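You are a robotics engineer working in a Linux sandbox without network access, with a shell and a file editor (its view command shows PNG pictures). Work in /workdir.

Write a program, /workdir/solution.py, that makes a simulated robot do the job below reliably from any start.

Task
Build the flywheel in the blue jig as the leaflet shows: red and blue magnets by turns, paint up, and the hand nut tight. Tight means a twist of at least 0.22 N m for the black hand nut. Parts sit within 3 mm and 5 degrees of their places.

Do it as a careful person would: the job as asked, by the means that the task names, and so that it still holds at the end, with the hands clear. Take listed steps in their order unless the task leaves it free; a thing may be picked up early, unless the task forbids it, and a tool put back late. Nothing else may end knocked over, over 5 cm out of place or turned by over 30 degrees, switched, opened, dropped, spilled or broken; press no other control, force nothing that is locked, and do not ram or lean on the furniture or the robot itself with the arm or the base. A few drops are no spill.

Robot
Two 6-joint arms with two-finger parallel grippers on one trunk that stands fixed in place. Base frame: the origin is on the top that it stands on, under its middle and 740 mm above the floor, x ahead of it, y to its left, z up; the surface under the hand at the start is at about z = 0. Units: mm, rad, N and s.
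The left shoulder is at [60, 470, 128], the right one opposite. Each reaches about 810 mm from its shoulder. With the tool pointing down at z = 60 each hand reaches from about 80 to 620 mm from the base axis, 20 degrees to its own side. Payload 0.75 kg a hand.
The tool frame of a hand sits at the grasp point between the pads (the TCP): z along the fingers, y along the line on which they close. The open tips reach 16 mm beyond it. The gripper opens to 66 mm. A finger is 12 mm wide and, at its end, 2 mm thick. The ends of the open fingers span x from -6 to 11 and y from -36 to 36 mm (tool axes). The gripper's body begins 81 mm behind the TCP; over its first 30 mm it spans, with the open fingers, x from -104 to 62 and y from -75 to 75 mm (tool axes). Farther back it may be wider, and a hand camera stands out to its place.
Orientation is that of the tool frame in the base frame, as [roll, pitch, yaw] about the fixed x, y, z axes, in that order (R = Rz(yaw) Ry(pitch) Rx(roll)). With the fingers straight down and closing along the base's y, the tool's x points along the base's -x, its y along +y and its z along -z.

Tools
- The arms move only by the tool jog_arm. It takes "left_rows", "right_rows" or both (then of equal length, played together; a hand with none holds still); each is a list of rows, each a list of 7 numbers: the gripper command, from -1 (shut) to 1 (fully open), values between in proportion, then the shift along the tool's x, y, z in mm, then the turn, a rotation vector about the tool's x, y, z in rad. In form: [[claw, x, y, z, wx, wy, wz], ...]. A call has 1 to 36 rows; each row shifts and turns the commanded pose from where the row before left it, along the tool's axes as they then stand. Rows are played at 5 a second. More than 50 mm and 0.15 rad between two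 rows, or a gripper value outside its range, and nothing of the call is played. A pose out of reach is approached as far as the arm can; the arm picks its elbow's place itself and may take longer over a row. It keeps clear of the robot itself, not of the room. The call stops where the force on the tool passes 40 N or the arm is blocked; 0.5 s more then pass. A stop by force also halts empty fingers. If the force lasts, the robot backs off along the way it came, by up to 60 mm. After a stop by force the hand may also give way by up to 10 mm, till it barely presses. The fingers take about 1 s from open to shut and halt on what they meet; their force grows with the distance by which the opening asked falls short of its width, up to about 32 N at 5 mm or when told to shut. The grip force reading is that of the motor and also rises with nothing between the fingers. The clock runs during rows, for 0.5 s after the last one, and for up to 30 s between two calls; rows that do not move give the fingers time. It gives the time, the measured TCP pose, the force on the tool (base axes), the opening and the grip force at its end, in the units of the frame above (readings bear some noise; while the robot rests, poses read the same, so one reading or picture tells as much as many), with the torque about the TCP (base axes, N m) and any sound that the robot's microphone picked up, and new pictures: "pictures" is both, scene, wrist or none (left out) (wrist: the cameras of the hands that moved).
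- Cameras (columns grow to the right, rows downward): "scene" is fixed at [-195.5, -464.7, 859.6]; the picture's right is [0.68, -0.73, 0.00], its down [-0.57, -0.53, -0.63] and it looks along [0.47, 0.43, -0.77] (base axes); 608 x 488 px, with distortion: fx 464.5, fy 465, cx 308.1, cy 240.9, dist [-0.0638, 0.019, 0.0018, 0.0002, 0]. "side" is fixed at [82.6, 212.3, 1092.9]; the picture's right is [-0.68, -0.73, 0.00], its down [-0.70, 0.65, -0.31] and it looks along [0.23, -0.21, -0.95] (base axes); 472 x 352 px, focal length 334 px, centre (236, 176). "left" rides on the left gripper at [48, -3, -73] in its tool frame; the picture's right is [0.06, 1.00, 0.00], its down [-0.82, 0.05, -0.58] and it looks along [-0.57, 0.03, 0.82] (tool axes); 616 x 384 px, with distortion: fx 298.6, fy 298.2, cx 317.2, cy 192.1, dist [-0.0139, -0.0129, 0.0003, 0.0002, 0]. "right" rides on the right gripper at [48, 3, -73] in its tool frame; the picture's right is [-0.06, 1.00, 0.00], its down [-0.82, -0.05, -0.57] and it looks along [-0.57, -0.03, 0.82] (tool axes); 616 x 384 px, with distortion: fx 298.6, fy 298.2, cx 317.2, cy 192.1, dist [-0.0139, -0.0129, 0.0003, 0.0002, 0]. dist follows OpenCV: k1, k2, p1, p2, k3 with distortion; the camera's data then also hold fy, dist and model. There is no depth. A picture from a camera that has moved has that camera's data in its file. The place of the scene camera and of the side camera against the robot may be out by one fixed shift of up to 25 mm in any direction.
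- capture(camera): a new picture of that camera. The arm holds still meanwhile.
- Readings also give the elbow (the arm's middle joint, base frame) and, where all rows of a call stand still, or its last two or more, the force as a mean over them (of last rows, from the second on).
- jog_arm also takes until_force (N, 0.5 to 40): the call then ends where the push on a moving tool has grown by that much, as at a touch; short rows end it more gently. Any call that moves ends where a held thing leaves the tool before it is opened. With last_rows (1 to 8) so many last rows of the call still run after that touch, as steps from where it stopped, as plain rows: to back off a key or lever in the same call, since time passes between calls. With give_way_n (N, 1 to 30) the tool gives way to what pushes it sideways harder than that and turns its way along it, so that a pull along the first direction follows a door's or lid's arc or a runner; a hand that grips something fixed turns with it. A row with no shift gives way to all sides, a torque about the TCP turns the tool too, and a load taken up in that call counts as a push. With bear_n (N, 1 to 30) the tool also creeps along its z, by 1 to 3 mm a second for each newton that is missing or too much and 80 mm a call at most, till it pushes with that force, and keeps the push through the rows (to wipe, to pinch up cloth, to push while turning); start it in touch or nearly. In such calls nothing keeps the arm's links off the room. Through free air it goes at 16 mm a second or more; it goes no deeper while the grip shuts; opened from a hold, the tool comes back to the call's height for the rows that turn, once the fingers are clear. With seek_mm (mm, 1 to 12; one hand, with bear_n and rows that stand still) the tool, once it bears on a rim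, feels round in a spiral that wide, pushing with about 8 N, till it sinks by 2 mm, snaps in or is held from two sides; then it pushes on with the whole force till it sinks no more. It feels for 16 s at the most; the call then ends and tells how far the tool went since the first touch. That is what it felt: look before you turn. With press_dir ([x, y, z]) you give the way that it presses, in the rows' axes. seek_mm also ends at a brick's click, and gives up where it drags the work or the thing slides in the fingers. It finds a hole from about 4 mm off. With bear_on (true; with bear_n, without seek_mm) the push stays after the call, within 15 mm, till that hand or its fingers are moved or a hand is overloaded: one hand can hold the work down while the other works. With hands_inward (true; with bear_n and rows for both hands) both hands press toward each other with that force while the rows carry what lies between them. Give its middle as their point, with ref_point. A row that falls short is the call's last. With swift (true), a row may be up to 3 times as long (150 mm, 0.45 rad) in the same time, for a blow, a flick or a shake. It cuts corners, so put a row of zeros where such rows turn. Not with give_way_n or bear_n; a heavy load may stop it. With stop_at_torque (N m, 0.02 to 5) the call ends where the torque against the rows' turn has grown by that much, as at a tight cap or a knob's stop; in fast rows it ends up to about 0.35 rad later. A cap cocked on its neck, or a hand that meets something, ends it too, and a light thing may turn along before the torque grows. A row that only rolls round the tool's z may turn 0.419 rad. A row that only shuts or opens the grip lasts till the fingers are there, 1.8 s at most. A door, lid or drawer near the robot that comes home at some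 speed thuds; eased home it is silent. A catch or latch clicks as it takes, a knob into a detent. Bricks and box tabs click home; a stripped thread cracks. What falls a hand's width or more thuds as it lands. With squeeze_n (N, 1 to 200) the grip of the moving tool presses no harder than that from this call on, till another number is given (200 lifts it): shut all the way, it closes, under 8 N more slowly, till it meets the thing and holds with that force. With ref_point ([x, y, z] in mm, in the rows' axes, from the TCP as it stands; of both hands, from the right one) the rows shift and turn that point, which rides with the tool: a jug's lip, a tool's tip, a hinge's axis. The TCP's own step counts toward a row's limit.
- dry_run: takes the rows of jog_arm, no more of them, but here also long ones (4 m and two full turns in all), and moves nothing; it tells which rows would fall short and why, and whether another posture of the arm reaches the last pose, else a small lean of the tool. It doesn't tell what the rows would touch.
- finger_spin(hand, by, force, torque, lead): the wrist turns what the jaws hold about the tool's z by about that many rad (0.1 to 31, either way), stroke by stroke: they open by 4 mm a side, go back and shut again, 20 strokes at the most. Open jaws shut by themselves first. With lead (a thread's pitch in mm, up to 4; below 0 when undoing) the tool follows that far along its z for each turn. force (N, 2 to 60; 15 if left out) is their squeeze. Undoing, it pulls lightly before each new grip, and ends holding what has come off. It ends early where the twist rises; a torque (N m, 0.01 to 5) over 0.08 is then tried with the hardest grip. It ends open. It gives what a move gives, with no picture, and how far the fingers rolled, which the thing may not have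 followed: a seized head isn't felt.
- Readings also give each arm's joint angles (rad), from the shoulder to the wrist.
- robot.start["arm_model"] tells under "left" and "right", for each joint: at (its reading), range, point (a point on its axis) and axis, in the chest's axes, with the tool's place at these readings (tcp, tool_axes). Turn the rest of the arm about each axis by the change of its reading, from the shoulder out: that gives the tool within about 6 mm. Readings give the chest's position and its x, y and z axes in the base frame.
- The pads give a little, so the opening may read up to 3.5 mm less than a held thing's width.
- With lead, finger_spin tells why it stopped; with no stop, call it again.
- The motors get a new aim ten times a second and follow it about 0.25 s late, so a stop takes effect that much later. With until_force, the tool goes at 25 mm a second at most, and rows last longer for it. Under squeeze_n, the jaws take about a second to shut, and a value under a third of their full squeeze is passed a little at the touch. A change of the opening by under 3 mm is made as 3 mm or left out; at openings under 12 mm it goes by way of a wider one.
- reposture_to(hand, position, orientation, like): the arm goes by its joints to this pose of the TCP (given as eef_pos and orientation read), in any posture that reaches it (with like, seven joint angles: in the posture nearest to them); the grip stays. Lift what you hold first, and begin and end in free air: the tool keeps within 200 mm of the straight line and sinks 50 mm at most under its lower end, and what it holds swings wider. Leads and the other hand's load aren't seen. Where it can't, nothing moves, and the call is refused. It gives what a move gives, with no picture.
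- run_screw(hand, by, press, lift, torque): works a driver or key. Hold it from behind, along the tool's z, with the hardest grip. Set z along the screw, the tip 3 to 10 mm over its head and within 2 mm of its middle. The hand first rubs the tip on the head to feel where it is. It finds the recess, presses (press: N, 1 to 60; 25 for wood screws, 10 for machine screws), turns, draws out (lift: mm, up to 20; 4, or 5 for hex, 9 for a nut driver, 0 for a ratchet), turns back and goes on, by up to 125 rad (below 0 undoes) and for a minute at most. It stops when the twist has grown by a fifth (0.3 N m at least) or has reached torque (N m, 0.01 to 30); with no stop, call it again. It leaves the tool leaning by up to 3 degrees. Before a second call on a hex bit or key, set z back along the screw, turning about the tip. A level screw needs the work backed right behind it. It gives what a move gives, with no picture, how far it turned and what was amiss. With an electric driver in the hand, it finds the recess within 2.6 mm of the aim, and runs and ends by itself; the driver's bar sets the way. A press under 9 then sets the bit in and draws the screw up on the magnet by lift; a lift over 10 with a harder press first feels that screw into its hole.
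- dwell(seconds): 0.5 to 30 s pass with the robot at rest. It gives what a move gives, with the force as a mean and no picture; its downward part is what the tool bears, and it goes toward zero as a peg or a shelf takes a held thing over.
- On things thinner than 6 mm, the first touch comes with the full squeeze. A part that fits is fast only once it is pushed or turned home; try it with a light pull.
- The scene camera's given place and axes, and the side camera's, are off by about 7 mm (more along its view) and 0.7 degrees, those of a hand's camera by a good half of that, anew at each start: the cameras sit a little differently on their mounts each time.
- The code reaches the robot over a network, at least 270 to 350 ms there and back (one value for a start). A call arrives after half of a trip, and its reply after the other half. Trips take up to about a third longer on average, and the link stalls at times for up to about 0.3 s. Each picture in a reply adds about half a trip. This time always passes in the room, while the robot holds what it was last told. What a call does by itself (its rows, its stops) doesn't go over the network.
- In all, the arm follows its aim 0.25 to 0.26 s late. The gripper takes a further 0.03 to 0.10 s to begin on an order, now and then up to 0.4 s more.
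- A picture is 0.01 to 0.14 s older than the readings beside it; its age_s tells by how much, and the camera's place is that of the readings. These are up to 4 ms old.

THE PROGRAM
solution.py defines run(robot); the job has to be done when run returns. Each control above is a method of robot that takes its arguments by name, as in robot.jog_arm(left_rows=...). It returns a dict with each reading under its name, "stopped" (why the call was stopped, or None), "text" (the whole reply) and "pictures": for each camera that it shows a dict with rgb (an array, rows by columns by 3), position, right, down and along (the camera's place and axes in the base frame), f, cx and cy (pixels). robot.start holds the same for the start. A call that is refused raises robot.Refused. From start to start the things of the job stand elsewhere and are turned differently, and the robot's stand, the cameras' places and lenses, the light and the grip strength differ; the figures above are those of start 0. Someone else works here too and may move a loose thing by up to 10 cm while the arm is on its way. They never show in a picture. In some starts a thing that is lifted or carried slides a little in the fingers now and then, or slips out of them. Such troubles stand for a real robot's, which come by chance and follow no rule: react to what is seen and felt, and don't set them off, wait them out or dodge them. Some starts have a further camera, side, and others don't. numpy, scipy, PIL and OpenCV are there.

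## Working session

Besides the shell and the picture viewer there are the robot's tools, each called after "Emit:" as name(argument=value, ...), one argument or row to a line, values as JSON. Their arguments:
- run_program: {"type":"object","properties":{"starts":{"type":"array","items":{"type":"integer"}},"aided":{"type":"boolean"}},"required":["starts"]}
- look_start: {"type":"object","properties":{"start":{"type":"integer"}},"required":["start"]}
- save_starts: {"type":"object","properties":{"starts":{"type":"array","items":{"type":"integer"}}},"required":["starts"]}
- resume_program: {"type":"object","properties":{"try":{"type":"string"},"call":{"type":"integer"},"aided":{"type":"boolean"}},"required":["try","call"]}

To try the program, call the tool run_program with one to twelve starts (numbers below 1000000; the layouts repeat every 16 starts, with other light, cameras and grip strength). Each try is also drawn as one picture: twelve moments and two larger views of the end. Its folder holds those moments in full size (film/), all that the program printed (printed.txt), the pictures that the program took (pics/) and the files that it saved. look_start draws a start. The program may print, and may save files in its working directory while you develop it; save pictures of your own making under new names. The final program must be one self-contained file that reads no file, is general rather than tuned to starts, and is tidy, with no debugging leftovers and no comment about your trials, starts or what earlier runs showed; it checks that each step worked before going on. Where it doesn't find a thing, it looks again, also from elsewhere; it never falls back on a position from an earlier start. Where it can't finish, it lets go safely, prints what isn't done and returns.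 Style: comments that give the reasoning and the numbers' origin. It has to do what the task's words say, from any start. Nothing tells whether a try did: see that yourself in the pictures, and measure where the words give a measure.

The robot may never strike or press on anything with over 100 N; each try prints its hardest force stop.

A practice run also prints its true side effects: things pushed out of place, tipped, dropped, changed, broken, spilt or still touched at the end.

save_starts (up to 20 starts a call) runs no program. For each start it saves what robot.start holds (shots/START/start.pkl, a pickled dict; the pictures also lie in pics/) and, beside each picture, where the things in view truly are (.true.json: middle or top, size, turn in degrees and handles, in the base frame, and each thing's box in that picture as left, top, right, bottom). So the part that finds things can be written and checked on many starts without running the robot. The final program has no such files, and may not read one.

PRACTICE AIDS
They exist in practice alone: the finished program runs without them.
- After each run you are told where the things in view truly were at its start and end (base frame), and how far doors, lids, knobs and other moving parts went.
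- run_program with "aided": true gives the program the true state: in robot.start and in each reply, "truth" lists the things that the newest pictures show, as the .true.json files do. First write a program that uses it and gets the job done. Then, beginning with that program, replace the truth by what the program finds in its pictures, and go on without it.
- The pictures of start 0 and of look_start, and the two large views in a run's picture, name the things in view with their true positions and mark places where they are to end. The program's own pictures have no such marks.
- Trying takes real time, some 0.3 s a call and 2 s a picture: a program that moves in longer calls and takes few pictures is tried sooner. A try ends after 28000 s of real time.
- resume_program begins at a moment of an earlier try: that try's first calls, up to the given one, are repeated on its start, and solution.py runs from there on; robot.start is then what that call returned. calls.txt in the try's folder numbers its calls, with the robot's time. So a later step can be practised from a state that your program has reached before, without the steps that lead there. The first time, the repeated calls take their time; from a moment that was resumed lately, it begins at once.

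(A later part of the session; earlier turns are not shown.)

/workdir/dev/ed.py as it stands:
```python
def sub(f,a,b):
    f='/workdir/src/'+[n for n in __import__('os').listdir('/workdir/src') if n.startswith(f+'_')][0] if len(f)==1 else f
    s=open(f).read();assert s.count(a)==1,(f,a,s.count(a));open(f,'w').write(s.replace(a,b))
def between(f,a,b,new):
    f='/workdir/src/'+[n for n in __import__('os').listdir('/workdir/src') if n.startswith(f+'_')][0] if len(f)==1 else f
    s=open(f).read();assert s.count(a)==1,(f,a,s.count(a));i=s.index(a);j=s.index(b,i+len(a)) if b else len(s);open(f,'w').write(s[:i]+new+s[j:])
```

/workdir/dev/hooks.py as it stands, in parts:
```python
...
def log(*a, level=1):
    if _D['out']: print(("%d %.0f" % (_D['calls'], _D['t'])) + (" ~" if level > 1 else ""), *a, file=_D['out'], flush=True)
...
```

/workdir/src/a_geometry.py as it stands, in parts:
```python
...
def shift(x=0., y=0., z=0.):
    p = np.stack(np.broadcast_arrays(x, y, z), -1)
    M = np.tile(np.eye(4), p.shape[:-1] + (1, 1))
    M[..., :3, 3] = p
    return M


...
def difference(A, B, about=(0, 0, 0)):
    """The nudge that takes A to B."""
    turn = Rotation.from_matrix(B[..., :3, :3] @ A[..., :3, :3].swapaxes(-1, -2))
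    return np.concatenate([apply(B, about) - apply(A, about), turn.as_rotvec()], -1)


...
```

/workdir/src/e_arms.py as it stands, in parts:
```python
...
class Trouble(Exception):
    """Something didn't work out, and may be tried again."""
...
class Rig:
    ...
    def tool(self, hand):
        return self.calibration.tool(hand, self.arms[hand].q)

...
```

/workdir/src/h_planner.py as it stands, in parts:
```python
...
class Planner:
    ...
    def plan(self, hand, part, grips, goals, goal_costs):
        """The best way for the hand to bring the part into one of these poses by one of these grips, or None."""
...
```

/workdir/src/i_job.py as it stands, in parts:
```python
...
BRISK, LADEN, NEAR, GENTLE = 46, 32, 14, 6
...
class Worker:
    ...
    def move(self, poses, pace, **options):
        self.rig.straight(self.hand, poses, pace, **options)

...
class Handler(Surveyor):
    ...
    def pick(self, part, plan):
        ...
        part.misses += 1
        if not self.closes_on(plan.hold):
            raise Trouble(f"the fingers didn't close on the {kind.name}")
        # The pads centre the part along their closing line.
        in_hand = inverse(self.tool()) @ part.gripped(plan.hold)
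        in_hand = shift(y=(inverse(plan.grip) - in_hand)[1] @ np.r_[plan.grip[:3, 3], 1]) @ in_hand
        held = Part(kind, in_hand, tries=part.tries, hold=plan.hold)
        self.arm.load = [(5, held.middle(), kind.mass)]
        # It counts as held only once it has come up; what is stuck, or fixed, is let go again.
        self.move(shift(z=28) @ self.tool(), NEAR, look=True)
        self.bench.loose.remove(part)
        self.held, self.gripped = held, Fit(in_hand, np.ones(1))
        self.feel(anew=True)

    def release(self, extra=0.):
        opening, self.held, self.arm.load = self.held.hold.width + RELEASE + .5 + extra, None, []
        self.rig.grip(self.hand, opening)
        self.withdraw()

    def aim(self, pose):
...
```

```bash
cd /workdir/dev && export OMP_NUM_THREADS=1 && python3 - <<'E'
from ed import *
sub('i','''        # It counts as held only once it has come up; what is stuck, or fixed, is let go again.
        self.move(shift(z=28) @ self.tool(), NEAR, look=True)
''','''        # It counts as held only once it has come up; what is stuck, or fixed, is let go again.
        # An awkward hold may have caught the cup as well, which a short lift feels without unseating it.
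        start = self.tool()
        if plan.hold in kind.awkward:
            self.move(shift(z=10) @ start, GENTLE, touching=True)
            log("   rose %.1f" % difference(start, self.tool())[2])  #DEV
            if difference(start, self.tool())[2] < 5:
                self.move(start, GENTLE, touching=True)
                raise Trouble(f"the {kind.name} is stuck")
        self.move(shift(z=28) @ start, NEAR, look=True)
''')
E
cd .. && cat build.py | head -60 && python3 build.py time=640 troubles=30 wall=25 resume=025_start195:127
```

```text
"""python3 build.py [final] [name=count ...] [resume=RUN:CALL]"""
import glob,sys,re
src=''.join(open(f).read() for f in sorted(glob.glob('/workdir/src/[a-z]_*.py')))
L=src.splitlines(True)
if 'final' in sys.argv:
    src=''.join(l.replace('  #FINAL','') for l in L if not l.rstrip().endswith('#DEV'))
else:
    src=''.join(l for l in L if not l.rstrip().endswith('#FINAL'))
    opt=dict(a.split('=') for a in sys.argv[1:] if '=' in a);res=opt.pop('resume',None);extra=opt.pop('extra',None)
    lim={k.replace('_',' '):int(v) for k,v in opt.items()}
    src+='\n\nDEV_LIMITS=%r\n'%lim+open('/workdir/dev/hooks.py').read()
    if extra: src+='\n'+open('/workdir/dev/'+extra).read()
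    if res:
        import base64,zlib
        run,call=res.split(':');f=glob.glob(f'/workdir/runs/{run}*/ck/{int(call):04d}.pkl')[0]
        src+='\n_D["resume"]=%r\n'%base64.b64encode(zlib.compress(open(f,'rb').read())).decode()
compile(src,'solution.py','exec')
open('/workdir/solution.py','w').write(src);print(len(src.splitlines()),'lines')
2934 lines
```

Emit:
resume_program(
  try="025_start195",
  call=127,
  aided=true,
)

```text
start 195: the program ran to its end; ended at 678 s after 49 calls; force stops 0; side effects: none; picture: runs/028_start195/film.png
truly, at the start (base frame, mm): flywheel cup middle [230.0, 255.0, 17.0], turned -1.0 degrees; flywheel hub middle [374.0, 116.0, 12.0], turned -39.0 degrees; steel rivet middle [85.0, -278.0, 11.0], turned 173.0 degrees; steel rivet middle [571.0, -220.0, 11.0], turned -42.0 degrees; steel rivet middle [320.0, -384.0, 11.0], turned 49.0 degrees; steel rivet middle [71.0, -228.0, 11.0], turned -101.0 degrees; steel rivet middle [121.0, -355.0, 11.0], turned -66.0 degrees; magnet cage middle [440.0, 392.0, 13.0], turned -21.0 degrees; red magnet middle [142.0, -85.0, 12.0], turned 125.0 degrees; blue magnet middle [123.0, -183.0, 4.0], turned 119.0 degrees; red magnet middle [209.0, -152.0, 17.0], turned 0.0 degrees; blue magnet middle [209.0, -208.0, 17.0], turned 0.0 degrees; red magnet middle [251.0, -152.0, 17.0], turned 0.0 degrees; blue magnet middle [251.0, -208.0, 17.0], turned 0.0 degrees; red magnet middle [310.0, -115.0, 12.0], turned 128.0 degrees; blue magnet middle [363.0, -105.0, 12.0], turned -26.0 degrees
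truly, at the end (base frame, mm): flywheel cup middle [220.0, 10.0, 47.0], turned -90.0 degrees; flywheel hub middle [220.0, 10.0, 46.0], turned -90.0 degrees; steel rivet middle [56.0, -104.0, 11.0], turned 77.0 degrees; steel rivet middle [197.0, -3.0, 33.0], turned -78.0 degrees; steel rivet middle [220.0, -17.0, 33.0], turned -104.0 degrees; steel rivet middle [251.0, 44.0, 38.0], turned 5.0 degrees; magnet cage middle [440.0, 392.0, 13.0], turned -21.0 degrees; red magnet middle [142.0, -85.0, 12.0], turned 125.0 degrees; blue magnet middle [123.0, -183.0, 4.0], turned 119.0 degrees; red magnet middle [209.0, -152.0, 17.0], turned 0.0 degrees; blue magnet middle [209.0, -208.0, 17.0], turned 0.0 degrees; red magnet middle [251.0, -152.0, 17.0], turned 0.0 degrees; blue magnet middle [251.0, -208.0, 17.0], turned 0.0 degrees; red magnet middle [310.0, -115.0, 12.0], turned 128.0 degrees; blue magnet middle [363.0, -105.0, 12.0], turned -26.0 degrees; magnet liner middle [365.0, 244.0, 8.0], turned -113.0 degrees
Not done, because dev: time. Not in place: 2 x rivet, 1 x cage, 4 x red magnet, 4 x blue magnet, 1 x liner, 1 x bar, 1 x nut.
t 678.2 cpu 54 MB 165
```

```bash
cd /workdir && grep -v "~" runs/028_start195/out.txt | grep -v "fit rivet" | cut -c1-200 | head -70
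```

```text
127 0 PART rivet 1.33 (252.7 37.5 35.9 t80.1 h137.0) None
130 510    marks [0.41 0.39 0.18 0.35]
130 510 trouble: the rivet can't be reached
130 510 TROUBLE the rivet can't be reached
131 526 PART rivet 0.66 (183.3 -98.7 -0.0 t0.0 h0.0) ('right', 0.0)
134 542    marks [0.32 0.09 0.45 0.04]
134 542    plan cost 0.0 lean 0 opening 21.0 goal 20
136 551    at [-0.21 -0.72 -0.26]
136 551    at [-0.21 -0.72 -0.26]
137 552    grip 9.5 of 11.0
138 554    feel 0.73 1.00 [1.5 0.4 -0.4|-2.9 0.3 -0.0] *
138 554    deliver ('cost 0.2', '(23.4 13.5 22.0 t0.0 h-30.0)')
139 561    feel 0.74 1.00 [0.0 0.2 0.1|-0.9 0.4 -0.0] 
139 561    jig 0.66 0.59 [-0.2 -0.2 -0.6|0.0 0.1 0.0]
139 561    guide 0.78 0.75 [0.2 -0.4 0.1|-0.0 -0.0 0.3]
139 561    over [-0.7 1.2 35.5|0.6 0.7 -0.1]
140 563    feel 0.63 1.00 [-0.0 0.0 -0.3|-0.1 -0.3 0.0] 
140 563    jig 0.65 0.62 [-0.6 0.1 -1.0|0.2 -0.2 -0.1]
140 563    guide 0.73 0.74 [0.3 -0.4 0.1|-0.0 -0.0 0.3]
140 563    over [-0.7 0.2 23.2|0.2 0.1 0.0]
141 565    feel 0.64 1.00 [0.1 -0.2 0.1|1.0 0.4 -0.0] 
141 565    depth 12.0 [0.1 -0.5 11.9|-0.7 -0.5 0.1]
141 565    room 4.2
142 567    sink to 8.5
142 567    feel 0.68 1.00 [0.1 -0.2 0.1|1.2 0.3 -0.0] 
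142 567    depth 7.2 [0.5 -0.3 7.1|-0.8 -0.9 -0.1]
146 576    jig 0.59 0.71 [-0.5 0.1 -0.6|-0.1 -0.1 -0.1]
146 576    check seated 0.46 = 0.73 0.63, 1.00 [0.2 0.2 -0.0|-0.1 -0.0 0.3] proud 0.47 = 0.73 0.65 [-1.5 0.3 2.3|-1.6 -1.0 0.3]
146 576 PART rivet 0.64 (314.8 -383.9 -0.0 t0.0 h0.0) ('right', 0.3)
148 588    marks [0.34 0.34 0.45 0.38]
148 588    plan cost 0.3 lean 0 opening 21.0 goal 1
150 595    at [-1.13  0.19 -0.59]
150 595    at [-1.13  0.19 -0.59]
151 597    grip 9.5 of 11.0
152 599    feel 0.80 1.00 [-0.1 0.1 -0.4|-0.3 -0.4 0.0] *
152 599    deliver ('cost 0.3', '(-23.4 -13.5 22.0 t0.0 h-135.0)')
154 612    feel 0.68 1.00 [0.3 0.0 -0.6|-0.2 0.0 0.0] 
154 612    jig 0.66 0.57 [0.2 0.3 -0.6|-0.1 0.1 -0.1]
154 612    guide 0.77 0.83 [0.3 -0.5 0.4|0.0 0.0 0.3]
154 612    over [0.6 2.3 38.5|0.6 -0.5 -0.1]
155 614    feel 0.62 1.00 [-0.1 0.0 0.1|-0.2 -0.1 0.0] 
155 614    jig 0.67 0.58 [0.2 0.3 -0.3|-0.0 0.1 -0.2]
155 614    guide 0.79 0.79 [0.3 -0.5 0.4|-0.0 0.0 0.3]
155 614    over [0.9 0.1 22.9|-0.5 0.1 0.1]
156 617    feel 0.70 1.00 [0.5 0.4 -1.0|-1.9 -0.3 -0.1] *
156 617    depth 14.7 [-0.9 0.5 14.5|1.7 -0.5 0.2]
156 617    room 4.6
157 619    sink to 7.5
157 619    feel 0.76 1.00 [-0.2 -0.1 0.1|0.3 -1.0 0.0] 
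157 619    depth 8.9 [-0.6 -0.6 8.8|-0.7 -0.6 0.1]
161 628    jig 0.68 0.73 [0.4 0.3 -0.8|0.3 -0.2 -1.2]
161 628    check seated 0.64 = 0.86 0.75, 1.00 [0.2 -0.9 0.0|0.1 0.0 0.3] proud 0.64 = 0.84 0.76 [1.5 -0.8 2.0|1.5 0.8 0.3]
161 628 PART rivet 0.51 (566.6 -220.2 -0.0 t0.0 h0.0) ('right', 2.4)
163 642    plan cost 2.0 lean 10 opening 21.0 goal 9
165 650    at [ 0.25 -0.72 -0.07]
165 650    at [ 0.25 -0.72 -0.07]
166 651    grip 9.5 of 11.0
167 653    feel 0.78 1.00 [-0.0 0.3 0.1|-1.7 -0.8 -0.7] *
169 656    feel 0.80 1.00 [-0.1 0.1 0.1|-0.4 -0.0 -0.2] *
171 666    feel 0.75 1.00 [0.0 -0.0 -0.1|-0.1 0.0 -0.1] 
172 668    put down [1.0 1.3 0.9|0.2 -0.2 0.0]
176 678 END cpu 54
```

```bash
cd /workdir && cp -r src src_028 && python3 build.py time=2600 troubles=30 wall=140
```

```text
2932 lines
```

Emit:
run_program(
  starts=[208,209,210,211,212,213,214,215,216,217,218,219],
  aided=true,
)

```text
start 208: the program ran to its end; ended at 1193 s after 402 calls; force stops 0; side effects: none; picture: runs/029_start208/film.png
truly, at the start (base frame, mm): flywheel cup middle [128.0, 111.0, 17.0], turned -151.0 degrees; flywheel hub middle [367.0, 200.0, 12.0], turned -51.0 degrees; steel rivet middle [104.0, -267.0, 11.0], turned 154.0 degrees; steel rivet middle [247.0, -328.0, 11.0], turned 41.0 degrees; steel rivet middle [503.0, -369.0, 11.0], turned -135.0 degrees; steel rivet middle [498.0, -237.0, 11.0], turned 97.0 degrees; steel rivet middle [386.0, -384.0, 11.0], turned -64.0 degrees; steel rivet middle [217.0, -385.0, 11.0], turned 83.0 degrees; magnet cage middle [338.0, 350.0, 13.0], turned -63.0 degrees; red magnet middle [122.0, -22.0, 12.0], turned 180.0 degrees; blue magnet middle [181.0, -236.0, 12.0], turned -100.0 degrees; red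 magnet middle [309.0, -152.0, 17.0], turned 0.0 degrees; blue magnet middle [302.0, -251.0, 12.0], turned -17.0 degrees; red magnet middle [224.0, -99.0, 12.0], turned 100.0 degrees; blue magnet middle [351.0, -208.0, 17.0], turned 0.0 degrees; red magnet middle [393.0, -152.0, 17.0], turned 0.0 degrees
truly, at the end (base frame, mm): flywheel cup middle [320.0, 10.0, 47.0], turned -91.0 degrees; flywheel hub middle [321.0, 10.0, 46.0], turned -91.0 degrees; steel rivet middle [321.0, 37.0, 33.0], turned -161.0 degrees; steel rivet middle [344.0, -4.0, 33.0], turned 50.0 degrees; steel rivet middle [344.0, 23.0, 33.0], turned -81.0 degrees; steel rivet middle [297.0, -3.0, 33.0], turned 104.0 degrees; steel rivet middle [320.0, -17.0, 33.0], turned -18.0 degrees; steel rivet middle [297.0, 24.0, 33.0], turned -160.0 degrees; magnet cage middle [320.0, 11.0, 47.0], turned -92.0 degrees; red magnet middle [322.0, 57.0, 48.0], turned 89.0 degrees; blue magnet middle [286.0, -22.0, 48.0], turned -139.0 degrees; red magnet middle [319.0, -36.0, 48.0], turned -90.0 degrees; blue magnet middle [289.0, 46.0, 48.0], turned 132.0 degrees; red magnet middle [273.0, 12.0, 48.0], turned 178.0 degrees; blue magnet middle [355.0, 42.0, 48.0], turned 42.0 degrees; red magnet middle [367.0, 9.0, 48.0], turned -2.0 degrees
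The flywheel is built and the nut is tight.
t 1193.2 cpu 118 MB 252

start 209: the program ran to its end; ended at 1378 s after 437 calls; force stops 0; side effects: none; picture: runs/029_start209/film.png
truly, at the start (base frame, mm): flywheel cup middle [177.0, 27.0, 17.0], turned -49.0 degrees; flywheel hub middle [336.0, 14.0, 12.0], turned -165.0 degrees; steel rivet middle [396.0, -467.0, 11.0], turned 133.0 degrees; steel rivet middle [352.0, -245.0, 11.0], turned 82.0 degrees; steel rivet middle [385.0, -165.0, 11.0], turned 77.0 degrees; steel rivet middle [440.0, -77.0, 11.0], turned -107.0 degrees; steel rivet middle [133.0, -578.0, 11.0], turned 55.0 degrees; steel rivet middle [438.0, -431.0, 11.0], turned -40.0 degrees; magnet cage middle [289.0, 203.0, 13.0], turned 74.0 degrees; red magnet middle [68.0, -140.0, 12.0], turned -67.0 degrees; blue magnet middle [169.0, -359.0, 4.0], turned -39.0 degrees; red magnet middle [139.0, -153.0, 12.0], turned -137.0 degrees; blue magnet middle [259.0, -358.0, 17.0], turned 0.0 degrees; red magnet middle [301.0, -302.0, 17.0], turned 0.0 degrees; blue magnet middle [301.0, -358.0, 17.0], turned 0.0 degrees; red magnet middle [370.0, -307.0, 17.0], turned -178.0 degrees
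truly, at the end (base frame, mm): flywheel cup middle [270.0, -140.0, 47.0], turned -90.0 degrees; flywheel hub middle [271.0, -140.0, 46.0], turned -90.0 degrees; steel rivet middle [271.0, -113.0, 33.0], turned -103.0 degrees; steel rivet middle [247.0, -153.0, 33.0], turned -167.0 degrees; steel rivet middle [294.0, -154.0, 33.0], turned -81.0 degrees; steel rivet middle [247.0, -126.0, 33.0], turned -44.0 degrees; steel rivet middle [270.0, -167.0, 33.0], turned 21.0 degrees; steel rivet middle [294.0, -127.0, 33.0], turned 18.0 degrees; magnet cage middle [271.0, -140.0, 47.0], turned 90.0 degrees; red magnet middle [270.0, -187.0, 48.0], turned -90.0 degrees; blue magnet middle [238.0, -106.0, 48.0], turned 135.0 degrees; red magnet middle [271.0, -92.0, 48.0], turned 89.0 degrees; blue magnet middle [237.0, -173.0, 48.0], turned -135.0 degrees; red magnet middle [318.0, -140.0, 48.0], turned 0.0 degrees; blue magnet middle [304.0, -106.0, 48.0], turned 46.0 degrees; red magnet middle [224.0, -139.0, 48.0], turned 179.0 degrees
The flywheel is built and the nut is tight.
t 1377.8 cpu 144 MB 264

start 210: the program ran to its end; ended at 1257 s after 407 calls; force stops 0; side effects: none; picture: runs/029_start210/film.png
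truly, at the start (base frame, mm): flywheel cup middle [218.0, -15.0, 17.0], turned 82.0 degrees; flywheel hub middle [473.0, -144.0, 12.0], turned 160.0 degrees; steel rivet middle [520.0, -563.0, 11.0], turned 140.0 degrees; steel rivet middle [233.0, -338.0, 7.0], turned -152.0 degrees; steel rivet middle [403.0, -587.0, 11.0], turned 157.0 degrees; steel rivet middle [177.0, -362.0, 11.0], turned 71.0 degrees; steel rivet middle [149.0, -628.0, 11.0], turned -55.0 degrees; steel rivet middle [205.0, -242.0, 11.0], turned 20.0 degrees; magnet cage middle [250.0, 187.0, 13.0], turned 39.0 degrees; red magnet middle [169.0, -301.0, 12.0], turned -18.0 degrees; blue magnet middle [200.0, -474.0, 12.0], turned -135.0 degrees; red magnet middle [309.0, -352.0, 17.0], turned 0.0 degrees; blue magnet middle [233.0, -378.0, 16.0], turned -88.0 degrees; red magnet middle [357.0, -310.0, 12.0], turned -31.0 degrees; blue magnet middle [351.0, -408.0, 17.0], turned 0.0 degrees; red magnet middle [393.0, -352.0, 17.0], turned 0.0 degrees
truly, at the end (base frame, mm): flywheel cup middle [320.0, -190.0, 47.0], turned 90.0 degrees; flywheel hub middle [320.0, -190.0, 46.0], turned -91.0 degrees; magnet cage middle [321.0, -190.0, 47.0], turned 0.0 degrees; red magnet middle [321.0, -142.0, 48.0], turned 88.0 degrees; blue magnet middle [354.0, -157.0, 48.0], turned 45.0 degrees; red magnet middle [368.0, -190.0, 48.0], turned 0.0 degrees; blue magnet middle [288.0, -224.0, 48.0], turned -136.0 degrees; red magnet middle [273.0, -190.0, 48.0], turned -177.0 degrees; blue magnet middle [286.0, -156.0, 48.0], turned 134.0 degrees; red magnet middle [321.0, -236.0, 48.0], turned -90.0 degrees; blue magnet middle [354.0, -224.0, 48.0], turned -45.0 degrees; magnet liner middle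 [320.0, -189.0, 54.0], turned -101.0 degrees; clamp bar middle [320.0, -190.0, 67.0], turned -92.0 degrees; black hand nut middle [320.0, -190.0, 84.0], turned -55.0 degrees; red hand nut middle [450.0, 565.0, 11.0], turned -90.0 degrees; leaflet middle [638.0, -191.0, 133.0], turned -89.0 degrees
The flywheel is built and the nut is tight.
t 1256.8 cpu 133 MB 249

start 211: the program ran to its end; ended at 1267 s after 443 calls; force stops 0; side effects: none; picture: runs/029_start211/film.png
truly, at the start (base frame, mm): flywheel cup middle [230.0, 255.0, 17.0], turned -1.0 degrees; flywheel hub middle [374.0, 116.0, 12.0], turned -39.0 degrees; steel rivet middle [189.0, -101.0, 11.0], turned 153.0 degrees; steel rivet middle [85.0, -278.0, 11.0], turned 173.0 degrees; steel rivet middle [571.0, -220.0, 11.0], turned -42.0 degrees; steel rivet middle [320.0, -384.0, 11.0], turned 49.0 degrees; steel rivet middle [71.0, -228.0, 11.0], turned -101.0 degrees; steel rivet middle [121.0, -355.0, 11.0], turned -66.0 degrees; magnet cage middle [440.0, 392.0, 13.0], turned -21.0 degrees; red magnet middle [142.0, -85.0, 12.0], turned 125.0 degrees; blue magnet middle [123.0, -183.0, 4.0], turned 119.0 degrees; red magnet middle [209.0, -152.0, 17.0], turned 0.0 degrees; blue magnet middle [209.0, -208.0, 17.0], turned 0.0 degrees; red magnet middle [251.0, -152.0, 17.0], turned 0.0 degrees; blue magnet middle [251.0, -208.0, 17.0], turned 0.0 degrees; red magnet middle [310.0, -115.0, 12.0], turned 128.0 degrees
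truly, at the end (base frame, mm): flywheel cup middle [220.0, 10.0, 47.0], turned 90.0 degrees; flywheel hub middle [220.0, 10.0, 46.0], turned -90.0 degrees; steel rivet middle [244.0, 24.0, 33.0], turned 132.0 degrees; steel rivet middle [220.0, -16.0, 33.0], turned 130.0 degrees; steel rivet middle [244.0, -3.0, 33.0], turned 67.0 degrees; steel rivet middle [197.0, -3.0, 33.0], turned -108.0 degrees; steel rivet middle [220.0, 37.0, 33.0], turned -113.0 degrees; steel rivet middle [197.0, 24.0, 33.0], turned 5.0 degrees; magnet cage middle [220.0, 10.0, 47.0], turned -46.0 degrees; red magnet middle [220.0, 57.0, 48.0], turned 90.0 degrees; blue magnet middle [187.0, 43.0, 48.0], turned 134.0 degrees; red magnet middle [267.0, 9.0, 48.0], turned -1.0 degrees; blue magnet middle [186.0, -22.0, 48.0], turned -135.0 degrees; red magnet middle [220.0, -37.0, 48.0], turned -91.0 degrees; blue magnet middle [254.0, 42.0, 48.0], turned 46.0 degrees; red magnet middle [172.0, 11.0, 48.0], turned 178.0 degrees
The flywheel is built and the nut is tight.
t 1266.6 cpu 126 MB 240

start 212: the program ran to its end; ended at 1294 s after 426 calls; force stops 0; side effects: none; picture: runs/029_start212/film.png
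truly, at the start (base frame, mm): flywheel cup middle [191.0, 214.0, 17.0], turned 150.0 degrees; flywheel hub middle [359.0, 158.0, 12.0], turned -4.0 degrees; steel rivet middle [176.0, 53.0, 11.0], turned -89.0 degrees; steel rivet middle [285.0, -389.0, 11.0], turned -160.0 degrees; steel rivet middle [268.0, -144.0, 16.0], turned -160.0 degrees; steel rivet middle [474.0, -293.0, 11.0], turned 154.0 degrees; steel rivet middle [574.0, -378.0, 11.0], turned -27.0 degrees; steel rivet middle [542.0, -342.0, 11.0], turned -112.0 degrees; magnet cage middle [232.0, 428.0, 13.0], turned -38.0 degrees; red magnet middle [166.0, -139.0, 12.0], turned 169.0 degrees; blue magnet middle [240.0, -267.0, 12.0], turned 29.0 degrees; red magnet middle [203.0, -68.0, 12.0], turned 168.0 degrees; blue magnet middle [309.0, -208.0, 17.0], turned 0.0 degrees; red magnet middle [351.0, -152.0, 17.0], turned 0.0 degrees; blue magnet middle [351.0, -208.0, 17.0], turned 0.0 degrees; red magnet middle [415.0, -147.0, 17.0], turned -148.0 degrees
truly, at the end (base frame, mm): flywheel cup middle [320.0, 10.0, 47.0], turned 90.0 degrees; flywheel hub middle [320.0, 10.0, 46.0], turned -91.0 degrees; steel rivet middle [320.0, -17.0, 33.0], turned 63.0 degrees; steel rivet middle [320.0, 36.0, 33.0], turned -158.0 degrees; steel rivet middle [343.0, 23.0, 33.0], turned -24.0 degrees; steel rivet middle [343.0, -4.0, 33.0], turned 56.0 degrees; magnet cage middle [321.0, 11.0, 47.0], turned -45.0 degrees; red magnet middle [274.0, 11.0, 48.0], turned -180.0 degrees; blue magnet middle [354.0, -24.0, 48.0], turned -47.0 degrees; red magnet middle [368.0, 10.0, 48.0], turned 0.0 degrees; blue magnet middle [288.0, 44.0, 48.0], turned 133.0 degrees; red magnet middle [320.0, -36.0, 48.0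], turned -92.0 degrees; blue magnet middle [287.0, -23.0, 48.0], turned -137.0 degrees; red magnet middle [321.0, 58.0, 48.0], turned 90.0 degrees; blue magnet middle [354.0, 44.0, 48.0], turned 46.0 degrees; magnet liner middle [321.0, 11.0, 54.0], turned -11.0 degrees
The flywheel is built and the nut is tight.
t 1293.4 cpu 129 MB 252

start 213: the program ran to its end; ended at 1322 s after 462 calls; force stops 0; side effects: none; picture: runs/029_start213/film.png
truly, at the start (base frame, mm): flywheel cup middle [234.0, 205.0, 17.0], turned -48.0 degrees; flywheel hub middle [408.0, 57.0, 12.0], turned -25.0 degrees; steel rivet middle [426.0, -349.0, 11.0], turned -137.0 degrees; steel rivet middle [24.0, -96.0, 11.0], turned -9.0 degrees; steel rivet middle [304.0, -394.0, 11.0], turned 81.0 degrees; steel rivet middle [416.0, -302.0, 11.0], turned -177.0 degrees; steel rivet middle [384.0, -163.0, 4.0], turned -83.0 degrees; steel rivet middle [495.0, -327.0, 11.0], turned 149.0 degrees; magnet cage middle [274.0, 417.0, 13.0], turned -24.0 degrees; red magnet middle [137.0, -54.0, 12.0], turned -152.0 degrees; blue magnet middle [134.0, -257.0, 12.0], turned 121.0 degrees; red magnet middle [251.0, -91.0, 12.0], turned -44.0 degrees; blue magnet middle [259.0, -208.0, 17.0], turned 0.0 degrees; red magnet middle [334.0, -99.0, 12.0], turned -170.0 degrees; blue magnet middle [229.0, -256.0, 12.0], turned 161.0 degrees; red magnet middle [343.0, -152.0, 17.0], turned 0.0 degrees
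truly, at the end (base frame, mm): flywheel cup middle [270.0, 10.0, 47.0], turned -90.0 degrees; flywheel hub middle [270.0, 10.0, 46.0], turned -90.0 degrees; steel rivet middle [293.0, 23.0, 33.0], turned -132.0 degrees; steel rivet middle [270.0, 37.0, 33.0], turned -112.0 degrees; steel rivet middle [247.0, -4.0, 33.0], turned -51.0 degrees; steel rivet middle [270.0, -18.0, 33.0], turned -74.0 degrees; steel rivet middle [294.0, -3.0, 33.0], turned -143.0 degrees; steel rivet middle [247.0, 23.0, 33.0], turned -92.0 degrees; magnet cage middle [270.0, 10.0, 47.0], turned -45.0 degrees; red magnet middle [271.0, 56.0, 48.0], turned 89.0 degrees; blue magnet middle [305.0, 42.0, 48.0], turned 44.0 degrees; red magnet middle [318.0, 9.0, 48.0], turned 0.0 degrees; blue magnet middle [302.0, -24.0, 48.0], turned -46.0 degrees; red magnet middle [223.0, 9.0, 48.0], turned -179.0 degrees; blue magnet middle [236.0, -23.0, 48.0], turned -138.0 degrees; red magnet middle [269.0, -38.0, 48.0], turned -92.0 degrees
The flywheel is built and the nut is tight.
t 1322.1 cpu 129 MB 252

start 214: the program ran to its end; ended at 1350 s after 442 calls; force stops 0; side effects: none; picture: runs/029_start214/film.png
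truly, at the start (base frame, mm): flywheel cup middle [208.0, 8.0, 17.0], turned -18.0 degrees; flywheel hub middle [170.0, -160.0, 12.0], turned 98.0 degrees; steel rivet middle [172.0, -610.0, 11.0], turned 37.0 degrees; steel rivet middle [459.0, -214.0, 11.0], turned -68.0 degrees; steel rivet middle [458.0, -477.0, 11.0], turned 143.0 degrees; steel rivet middle [578.0, -453.0, 11.0], turned -170.0 degrees; steel rivet middle [190.0, -260.0, 11.0], turned 164.0 degrees; magnet cage middle [256.0, 179.0, 13.0], turned 29.0 degrees; red magnet middle [267.0, -352.0, 17.0], turned 0.0 degrees; blue magnet middle [263.0, -448.0, 12.0], turned -60.0 degrees; red magnet middle [289.0, -302.0, 12.0], turned 99.0 degrees; blue magnet middle [319.0, -464.0, 12.0], turned -83.0 degrees; red magnet middle [371.0, -287.0, 12.0], turned -127.0 degrees; blue magnet middle [351.0, -408.0, 17.0], turned 0.0 degrees; red magnet middle [438.0, -383.0, 5.0], turned -153.0 degrees; blue magnet middle [403.0, -465.0, 12.0], turned 141.0 degrees
truly, at the end (base frame, mm): flywheel cup middle [320.0, -190.0, 47.0], turned -90.0 degrees; flywheel hub middle [320.0, -190.0, 46.0], turned -90.0 degrees; steel rivet middle [297.0, -176.0, 33.0], turned -14.0 degrees; steel rivet middle [343.0, -176.0, 33.0], turned 169.0 degrees; steel rivet middle [343.0, -203.0, 33.0], turned -134.0 degrees; magnet cage middle [320.0, -189.0, 47.0], turned 44.0 degrees; red magnet middle [367.0, -191.0, 48.0], turned -3.0 degrees; red magnet middle [273.0, -188.0, 48.0], turned 179.0 degrees; blue magnet middle [353.0, -224.0, 48.0], turned -48.0 degrees; red magnet middle [319.0, -236.0, 48.0], turned -93.0 degrees; red magnet middle [321.0, -142.0, 48.0], turned 88.0 degrees; blue magnet middle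 [288.0, -155.0, 48.0], turned 133.0 degrees; magnet liner middle [320.0, -189.0, 54.0], turned 167.0 degrees; clamp bar middle [321.0, -190.0, 67.0], turned -92.0 degrees; black hand nut middle [320.0, -190.0, 84.0], turned -119.0 degrees; terminal plate middle [355.0, 540.0, 17.0], turned -75.0 degrees
The flywheel is built and the nut is tight.
t 1350.2 cpu 144 MB 252

start 215: the program ran to its end; ended at 1434 s after 472 calls; force stops 0; side effects: none; picture: runs/029_start215/film.png
truly, at the start (base frame, mm): flywheel cup middle [156.0, 230.0, 17.0], turned 47.0 degrees; flywheel hub middle [116.0, 64.0, 12.0], turned 13.0 degrees; steel rivet middle [43.0, -126.0, 11.0], turned -43.0 degrees; steel rivet middle [414.0, -232.0, 11.0], turned 41.0 degrees; steel rivet middle [475.0, -294.0, 11.0], turned 97.0 degrees; steel rivet middle [296.0, -212.0, 11.0], turned 23.0 degrees; steel rivet middle [125.0, -126.0, 11.0], turned -16.0 degrees; steel rivet middle [406.0, -85.0, 11.0], turned 122.0 degrees; magnet cage middle [415.0, 154.0, 13.0], turned 4.0 degrees; red magnet middle [130.0, -69.0, 12.0], turned 106.0 degrees; blue magnet middle [206.0, -205.0, 4.0], turned -83.0 degrees; red magnet middle [270.0, -51.0, 12.0], turned 73.0 degrees; blue magnet middle [259.0, -158.0, 17.0], turned 0.0 degrees; red magnet middle [322.0, -38.0, 12.0], turned 13.0 degrees; blue magnet middle [301.0, -158.0, 17.0], turned 0.0 degrees; red magnet middle [367.0, -102.0, 17.0], turned -30.0 degrees
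truly, at the end (base frame, mm): flywheel cup middle [270.0, 60.0, 47.0], turned 91.0 degrees; flywheel hub middle [270.0, 60.0, 46.0], turned -89.0 degrees; steel rivet middle [247.0, 47.0, 33.0], turned -159.0 degrees; steel rivet middle [270.0, 87.0, 33.0], turned 163.0 degrees; steel rivet middle [246.0, 73.0, 33.0], turned 104.0 degrees; magnet cage middle [270.0, 61.0, 47.0], turned 0.0 degrees; red magnet middle [270.0, 107.0, 48.0], turned 90.0 degrees; blue magnet middle [303.0, 94.0, 48.0], turned 45.0 degrees; red magnet middle [270.0, 14.0, 48.0], turned -90.0 degrees; blue magnet middle [304.0, 27.0, 48.0], turned -44.0 degrees; red magnet middle [317.0, 61.0, 48.0], turned 1.0 degrees; blue magnet middle [237.0, 27.0, 48.0], turned -137.0 degrees; red magnet middle [223.0, 61.0, 48.0], turned 178.0 degrees; blue magnet middle [237.0, 93.0, 48.0], turned 135.0 degrees; magnet liner middle [270.0, 61.0, 54.0], turned 15.0 degrees; clamp bar middle [271.0, 60.0, 67.0], turned 88.0 degrees
The flywheel is built and the nut is tight.
t 1433.6 cpu 153 MB 246

start 216: the program ran to its end; ended at 1403 s after 463 calls; force stops 0; side effects: none; picture: runs/029_start216/film.png
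truly, at the start (base frame, mm): flywheel cup middle [212.0, 193.0, 17.0], turned -153.0 degrees; flywheel hub middle [470.0, 55.0, 12.0], turned 139.0 degrees; steel rivet middle [527.0, -276.0, 11.0], turned -163.0 degrees; steel rivet middle [146.0, -282.0, 11.0], turned -100.0 degrees; steel rivet middle [146.0, -318.0, 11.0], turned -114.0 degrees; steel rivet middle [352.0, -451.0, 11.0], turned 164.0 degrees; steel rivet middle [242.0, -304.0, 11.0], turned 19.0 degrees; steel rivet middle [386.0, -394.0, 11.0], turned -45.0 degrees; magnet cage middle [266.0, 343.0, 13.0], turned -178.0 degrees; red magnet middle [199.0, -67.0, 12.0], turned -179.0 degrees; blue magnet middle [232.0, -236.0, 12.0], turned 31.0 degrees; red magnet middle [235.0, -103.0, 12.0], turned -126.0 degrees; blue magnet middle [309.0, -208.0, 17.0], turned 0.0 degrees; red magnet middle [362.0, -103.0, 12.0], turned 34.0 degrees; blue magnet middle [351.0, -208.0, 17.0], turned 0.0 degrees; red magnet middle [393.0, -152.0, 17.0], turned 0.0 degrees
truly, at the end (base frame, mm): flywheel cup middle [320.0, 10.0, 47.0], turned -90.0 degrees; flywheel hub middle [320.0, 10.0, 46.0], turned -89.0 degrees; steel rivet middle [320.0, -16.0, 33.0], turned 97.0 degrees; steel rivet middle [343.0, 25.0, 33.0], turned 171.0 degrees; steel rivet middle [344.0, -3.0, 33.0], turned 157.0 degrees; steel rivet middle [297.0, 24.0, 33.0], turned -32.0 degrees; steel rivet middle [297.0, -3.0, 33.0], turned -108.0 degrees; steel rivet middle [319.0, 38.0, 33.0], turned 10.0 degrees; magnet cage middle [320.0, 11.0, 47.0], turned 179.0 degrees; red magnet middle [367.0, 10.0, 48.0], turned -2.0 degrees; blue magnet middle [288.0, 45.0, 48.0], turned 134.0 degrees; red magnet middle [273.0, 12.0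, 48.0], turned 178.0 degrees; blue magnet middle [354.0, 44.0, 48.0], turned 45.0 degrees; red magnet middle [321.0, 58.0, 48.0], turned 89.0 degrees; blue magnet middle [353.0, -23.0, 48.0], turned -47.0 degrees; red magnet middle [319.0, -37.0, 48.0], turned -93.0 degrees
The flywheel is built and the nut is tight.
t 1402.4 cpu 150 MB 258

start 217: the program ran to its end; ended at 1750 s after 407 calls; force stops 0; side effects: none; picture: runs/029_start217/film.png
truly, at the start (base frame, mm): flywheel cup middle [381.0, 333.0, 17.0], turned 155.0 degrees; flywheel hub middle [307.0, 125.0, 12.0], turned -70.0 degrees; steel rivet middle [192.0, -300.0, 11.0], turned 119.0 degrees; steel rivet middle [189.0, -365.0, 11.0], turned 173.0 degrees; steel rivet middle [517.0, -354.0, 11.0], turned -96.0 degrees; steel rivet middle [606.0, -349.0, 11.0], turned 5.0 degrees; steel rivet middle [283.0, -223.0, 11.0], turned -28.0 degrees; steel rivet middle [221.0, -351.0, 11.0], turned 164.0 degrees; magnet cage middle [93.0, 180.0, 13.0], turned -117.0 degrees; red magnet middle [291.0, -190.0, 12.0], turned 5.0 degrees; blue magnet middle [100.0, -294.0, 12.0], turned -125.0 degrees; red magnet middle [309.0, -252.0, 17.0], turned 0.0 degrees; blue magnet middle [309.0, -308.0, 17.0], turned 0.0 degrees; red magnet middle [351.0, -252.0, 17.0], turned 0.0 degrees; blue magnet middle [351.0, -308.0, 17.0], turned 0.0 degrees; red magnet middle [393.0, -252.0, 17.0], turned 0.0 degrees
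truly, at the end (base frame, mm): flywheel cup middle [320.0, -90.0, 47.0], turned 90.0 degrees; flywheel hub middle [320.0, -90.0, 46.0], turned -91.0 degrees; steel rivet middle [321.0, -63.0, 33.0], turned 98.0 degrees; steel rivet middle [344.0, -77.0, 33.0], turned -153.0 degrees; steel rivet middle [320.0, -117.0, 33.0], turned 152.0 degrees; magnet cage middle [321.0, -90.0, 47.0], turned -135.0 degrees; red magnet middle [274.0, -90.0, 48.0], turned 179.0 degrees; blue magnet middle [354.0, -57.0, 48.0], turned 45.0 degrees; red magnet middle [320.0, -43.0, 48.0], turned 90.0 degrees; blue magnet middle [354.0, -123.0, 48.0], turned -44.0 degrees; red magnet middle [368.0, -89.0, 48.0], turned 0.0 degrees; blue magnet middle [287.0, -57.0, 48.0], turned 136.0 degrees; red magnet middle [320.0, -137.0, 48.0], turned -92.0 degrees; blue magnet middle [286.0, -123.0, 48.0], turned -138.0 degrees; magnet liner middle [445.0, 121.0, 8.0], turned -15.0 degrees; clamp bar middle [471.0, -233.0, 6.0], turned -64.0 degrees
Not done, because the liner couldn't be set in. Not in place: 1 x liner, 1 x bar, 1 x nut.
t 1749.7 cpu 2223 MB 258

start 218: the program ran to its end; ended at 1278 s after 415 calls; force stops 0; side effects: none; picture: runs/029_start218/film.png
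truly, at the start (base frame, mm): flywheel cup middle [257.0, 53.0, 17.0], turned -99.0 degrees; flywheel hub middle [466.0, -34.0, 12.0], turned 66.0 degrees; steel rivet middle [462.0, -321.0, 11.0], turned 135.0 degrees; steel rivet middle [334.0, -526.0, 11.0], turned -98.0 degrees; steel rivet middle [290.0, -510.0, 11.0], turned 80.0 degrees; steel rivet middle [197.0, -232.0, 11.0], turned 171.0 degrees; steel rivet middle [194.0, -351.0, 11.0], turned 169.0 degrees; steel rivet middle [655.0, -292.0, 11.0], turned 128.0 degrees; magnet cage middle [213.0, 346.0, 13.0], turned -28.0 degrees; red magnet middle [204.0, -172.0, 12.0], turned 119.0 degrees; blue magnet middle [181.0, -285.0, 12.0], turned 153.0 degrees; red magnet middle [309.0, -252.0, 17.0], turned 0.0 degrees; blue magnet middle [291.0, -365.0, 12.0], turned -59.0 degrees; red magnet middle [344.0, -189.0, 12.0], turned 21.0 degrees; blue magnet middle [366.0, -354.0, 12.0], turned 31.0 degrees; red magnet middle [393.0, -252.0, 17.0], turned 0.0 degrees
truly, at the end (base frame, mm): flywheel cup middle [320.0, -90.0, 47.0], turned -90.0 degrees; flywheel hub middle [320.0, -90.0, 46.0], turned -89.0 degrees; steel rivet middle [320.0, -63.0, 33.0], turned 120.0 degrees; steel rivet middle [297.0, -103.0, 33.0], turned -39.0 degrees; steel rivet middle [344.0, -76.0, 33.0], turned 126.0 degrees; steel rivet middle [297.0, -76.0, 33.0], turned -70.0 degrees; steel rivet middle [321.0, -117.0, 33.0], turned -166.0 degrees; steel rivet middle [344.0, -104.0, 33.0], turned -70.0 degrees; magnet cage middle [321.0, -90.0, 47.0], turned 180.0 degrees; red magnet middle [274.0, -90.0, 48.0], turned -180.0 degrees; blue magnet middle [288.0, -56.0, 48.0], turned 136.0 degrees; red magnet middle [321.0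, -137.0, 48.0], turned -92.0 degrees; blue magnet middle [354.0, -56.0, 48.0], turned 46.0 degrees; red magnet middle [321.0, -43.0, 48.0], turned 89.0 degrees; blue magnet middle [287.0, -123.0, 48.0], turned -135.0 degrees; red magnet middle [368.0, -90.0, 48.0], turned 0.0 degrees
The flywheel is built and the nut is tight.
t 1278.3 cpu 123 MB 256

start 219: the program ran to its end; ended at 1207 s after 403 calls; force stops 0; side effects: none; picture: runs/029_start219/film.png
truly, at the start (base frame, mm): flywheel cup middle [232.0, 56.0, 17.0], turned -98.0 degrees; flywheel hub middle [465.0, -119.0, 12.0], turned 179.0 degrees; steel rivet middle [195.0, -211.0, 11.0], turned -158.0 degrees; steel rivet middle [303.0, -458.0, 11.0], turned -134.0 degrees; steel rivet middle [170.0, -54.0, 11.0], turned 98.0 degrees; steel rivet middle [394.0, -363.0, 11.0], turned 72.0 degrees; steel rivet middle [472.0, -393.0, 11.0], turned 54.0 degrees; steel rivet middle [475.0, -197.0, 11.0], turned 61.0 degrees; magnet cage middle [182.0, 262.0, 13.0], turned 22.0 degrees; red magnet middle [422.0, -188.0, 12.0], turned -46.0 degrees; blue magnet middle [130.0, -223.0, 12.0], turned -164.0 degrees; red magnet middle [309.0, -252.0, 17.0], turned 0.0 degrees; blue magnet middle [309.0, -308.0, 17.0], turned 0.0 degrees; red magnet middle [351.0, -252.0, 17.0], turned 0.0 degrees; blue magnet middle [351.0, -308.0, 17.0], turned 0.0 degrees; red magnet middle [393.0, -252.0, 17.0], turned 0.0 degrees
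truly, at the end (base frame, mm): flywheel cup middle [320.0, -90.0, 47.0], turned -90.0 degrees; flywheel hub middle [320.0, -90.0, 46.0], turned -89.0 degrees; steel rivet middle [344.0, -76.0, 33.0], turned 158.0 degrees; steel rivet middle [344.0, -103.0, 33.0], turned -77.0 degrees; steel rivet middle [321.0, -117.0, 33.0], turned -79.0 degrees; steel rivet middle [296.0, -77.0, 33.0], turned -162.0 degrees; steel rivet middle [320.0, -63.0, 33.0], turned 165.0 degrees; steel rivet middle [297.0, -104.0, 33.0], turned 39.0 degrees; magnet cage middle [320.0, -90.0, 47.0], turned -90.0 degrees; red magnet middle [367.0, -90.0, 48.0], turned 1.0 degrees; blue magnet middle [286.0, -123.0, 48.0], turned -137.0 degrees; red magnet middle [319.0, -42.0, 48.0], turned 92.0 degrees; blue magnet middle [354.0, -123.0, 48.0], turned -45.0 degrees; red magnet middle [273.0, -89.0, 48.0], turned -179.0 degrees; blue magnet middle [353.0, -56.0, 48.0], turned 44.0 degrees; red magnet middle [319.0, -137.0, 48.0], turned -92.0 degrees
The flywheel is built and the nut is tight.
t 1206.8 cpu 132 MB 255
```

```bash
cd /workdir && for r in runs/029_start*; do echo "== $r"; grep -E "TROUBLE|SEARCH|REVIEW|TAKE OUT|SWUNG|CRASH" $r/out.txt | cut -c1-140 | head -14; done; grep -v "~" runs/029_start217/out.txt | awk '/PART liner/{f=1} f' | cut -c1-200 | head -50
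```

```text
== runs/029_start208
== runs/029_start209
131 485 SEARCH rivet [ 385.41 -166.69   11.  ] 120
== runs/029_start210
== runs/029_start211
38 182 TROUBLE the arm stopped: stopped in row 7 (left hand): the held thing left the tool; the commanded pose is now the measured one
40 184 SEARCH cup [200.47 194.88   0.  ] 120
331 1020 TROUBLE the nut has gone
333 1027 SEARCH nut [ 405.78 -240.17   11.22] 120
== runs/029_start212
43 209 SEARCH hub [361.22 161.59  12.  ] 120
== runs/029_start213
85 325    SWUNG
85 325 TROUBLE the rivet won't go in
241 773    SWUNG
332 1031 TROUBLE the arm stopped: stopped in row 6 (left hand): the held thing left the tool; the commanded pose is now the measured one
334 1034 SEARCH liner [421.21 420.62   0.  ] 120
== runs/029_start214
== runs/029_start215
== runs/029_start216
188 632 TROUBLE the arm stopped: stopped in row 7 (right hand): the held thing left the tool; the commanded pose is now the measured one
190 634 SEARCH red magnet [ 334.18 -182.41    0.  ] 120
212 723 TROUBLE the arm stopped: stopped in row 5 (right hand): the held thing left the tool; the commanded pose is now the measured one
== runs/029_start217
259 880    SWUNG
259 880 TROUBLE the blue magnet won't go in
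296 1003    SWUNG
296 1003 TROUBLE the blue magnet won't go in
309 1047    SWUNG
370 1256 SEARCH liner [118.27 146.7    8.  ] 120
377 1289 SEARCH liner [323.8  -96.16   0.  ] 600
378 1291 TROUBLE there is no clear way
379 1322 SEARCH liner [323.8  -96.16   0.  ] 600
380 1324 TROUBLE there is no clear way
381 1355 SEARCH liner [323.8  -96.16   0.  ] 600
382 1356 TROUBLE there is no clear way
383 1388 SEARCH liner [323.8  -96.16   0.  ] 600
384 1389 TROUBLE there is no clear way
== runs/029_start218
140 496    SWUNG
152 543    SWUNG
== runs/029_start219
369 1248 PART liner 0.55 (118.3 146.7 -0.0 t0.0 h0.0) ('right', 0.3)
370 1256    fit liner 0.01 = 0.12 0.09, 0.84 (85.3 158.4 -2.6 t0.4 h0.0) [-33.0 11.7 -2.6|0.4 0.2 0.0]
370 1256    fit liner 0.01 = 0.12 0.09, 0.84 (85.3 158.4 -2.6 t0.4 h0.0) [-33.0 11.7 -2.6|0.4 0.2 0.0]
370 1256    fit liner 0.01 = 0.14 0.10, 0.78 (80.5 157.6 8.2 t20.8 h-0.1) [-37.7 13.7 7.6|-20.8 0.5 -0.1]
370 1256    fit liner 0.01 = 0.14 0.10, 0.78 (80.5 157.6 8.2 t20.8 h-0.1) [-37.7 13.7 7.6|-20.8 0.5 -0.1]
370 1256 SEARCH liner [118.27 146.7    8.  ] 120
376 1283   found liner 0.37 (-78.5 -150.7 -0.0 t0.0 h0.0)
376 1283 trouble: there is no clear way
376 1283   found liner 0.28 (-49.8 -219.6 -0.0 t0.0 h0.0)
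377 1289 trouble: the arm fell short
377 1289   found liner 0.25 (-74.7 62.5 -0.0 t0.0 h0.0)
377 1289 trouble: there is no clear way
377 1289   found liner 0.52 (456.1 113.8 -0.0 t0.0 h0.0)
377 1289 trouble: there is no clear way
377 1289   found liner 0.43 (379.5 289.1 -0.0 t0.0 h0.0)
377 1289 trouble: there is no clear way
377 1289 SEARCH liner [323.8  -96.16   0.  ] 600
378 1291 trouble: there is no clear way
378 1291 trouble: there is no clear way
378 1291 trouble: there is no clear way
378 1291 trouble: there is no clear way
378 1291 trouble: there is no clear way
378 1291 trouble: there is no clear way
378 1291 trouble: there is no clear way
378 1291 trouble: there is no clear way
378 1291 trouble: there is no clear way
378 1291 trouble: there is no clear way
378 1291 trouble: there is no clear way
378 1291 trouble: there is no clear way
378 1291 trouble: there is no clear way
378 1291 trouble: there is no clear way
378 1291 trouble: there is no clear way
378 1291 trouble: there is no clear way
378 1291 trouble: there is no clear way
378 1291 trouble: there is no clear way
378 1291 trouble: there is no clear way
378 1291 trouble: there is no clear way
378 1291 trouble: there is no clear way
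378 1291 trouble: there is no clear way
378 1291 trouble: there is no clear way
378 1291 trouble: there is no clear way
378 1291 trouble: there is no clear way
378 1291 trouble: there is no clear way
378 1291 trouble: there is no clear way
378 1291 trouble: there is no clear way
378 1291 trouble: there is no clear way
378 1291 trouble: there is no clear way
378 1291 trouble: there is no clear way
378 1291 trouble: there is no clear way
378 1291 trouble: there is no clear way
```

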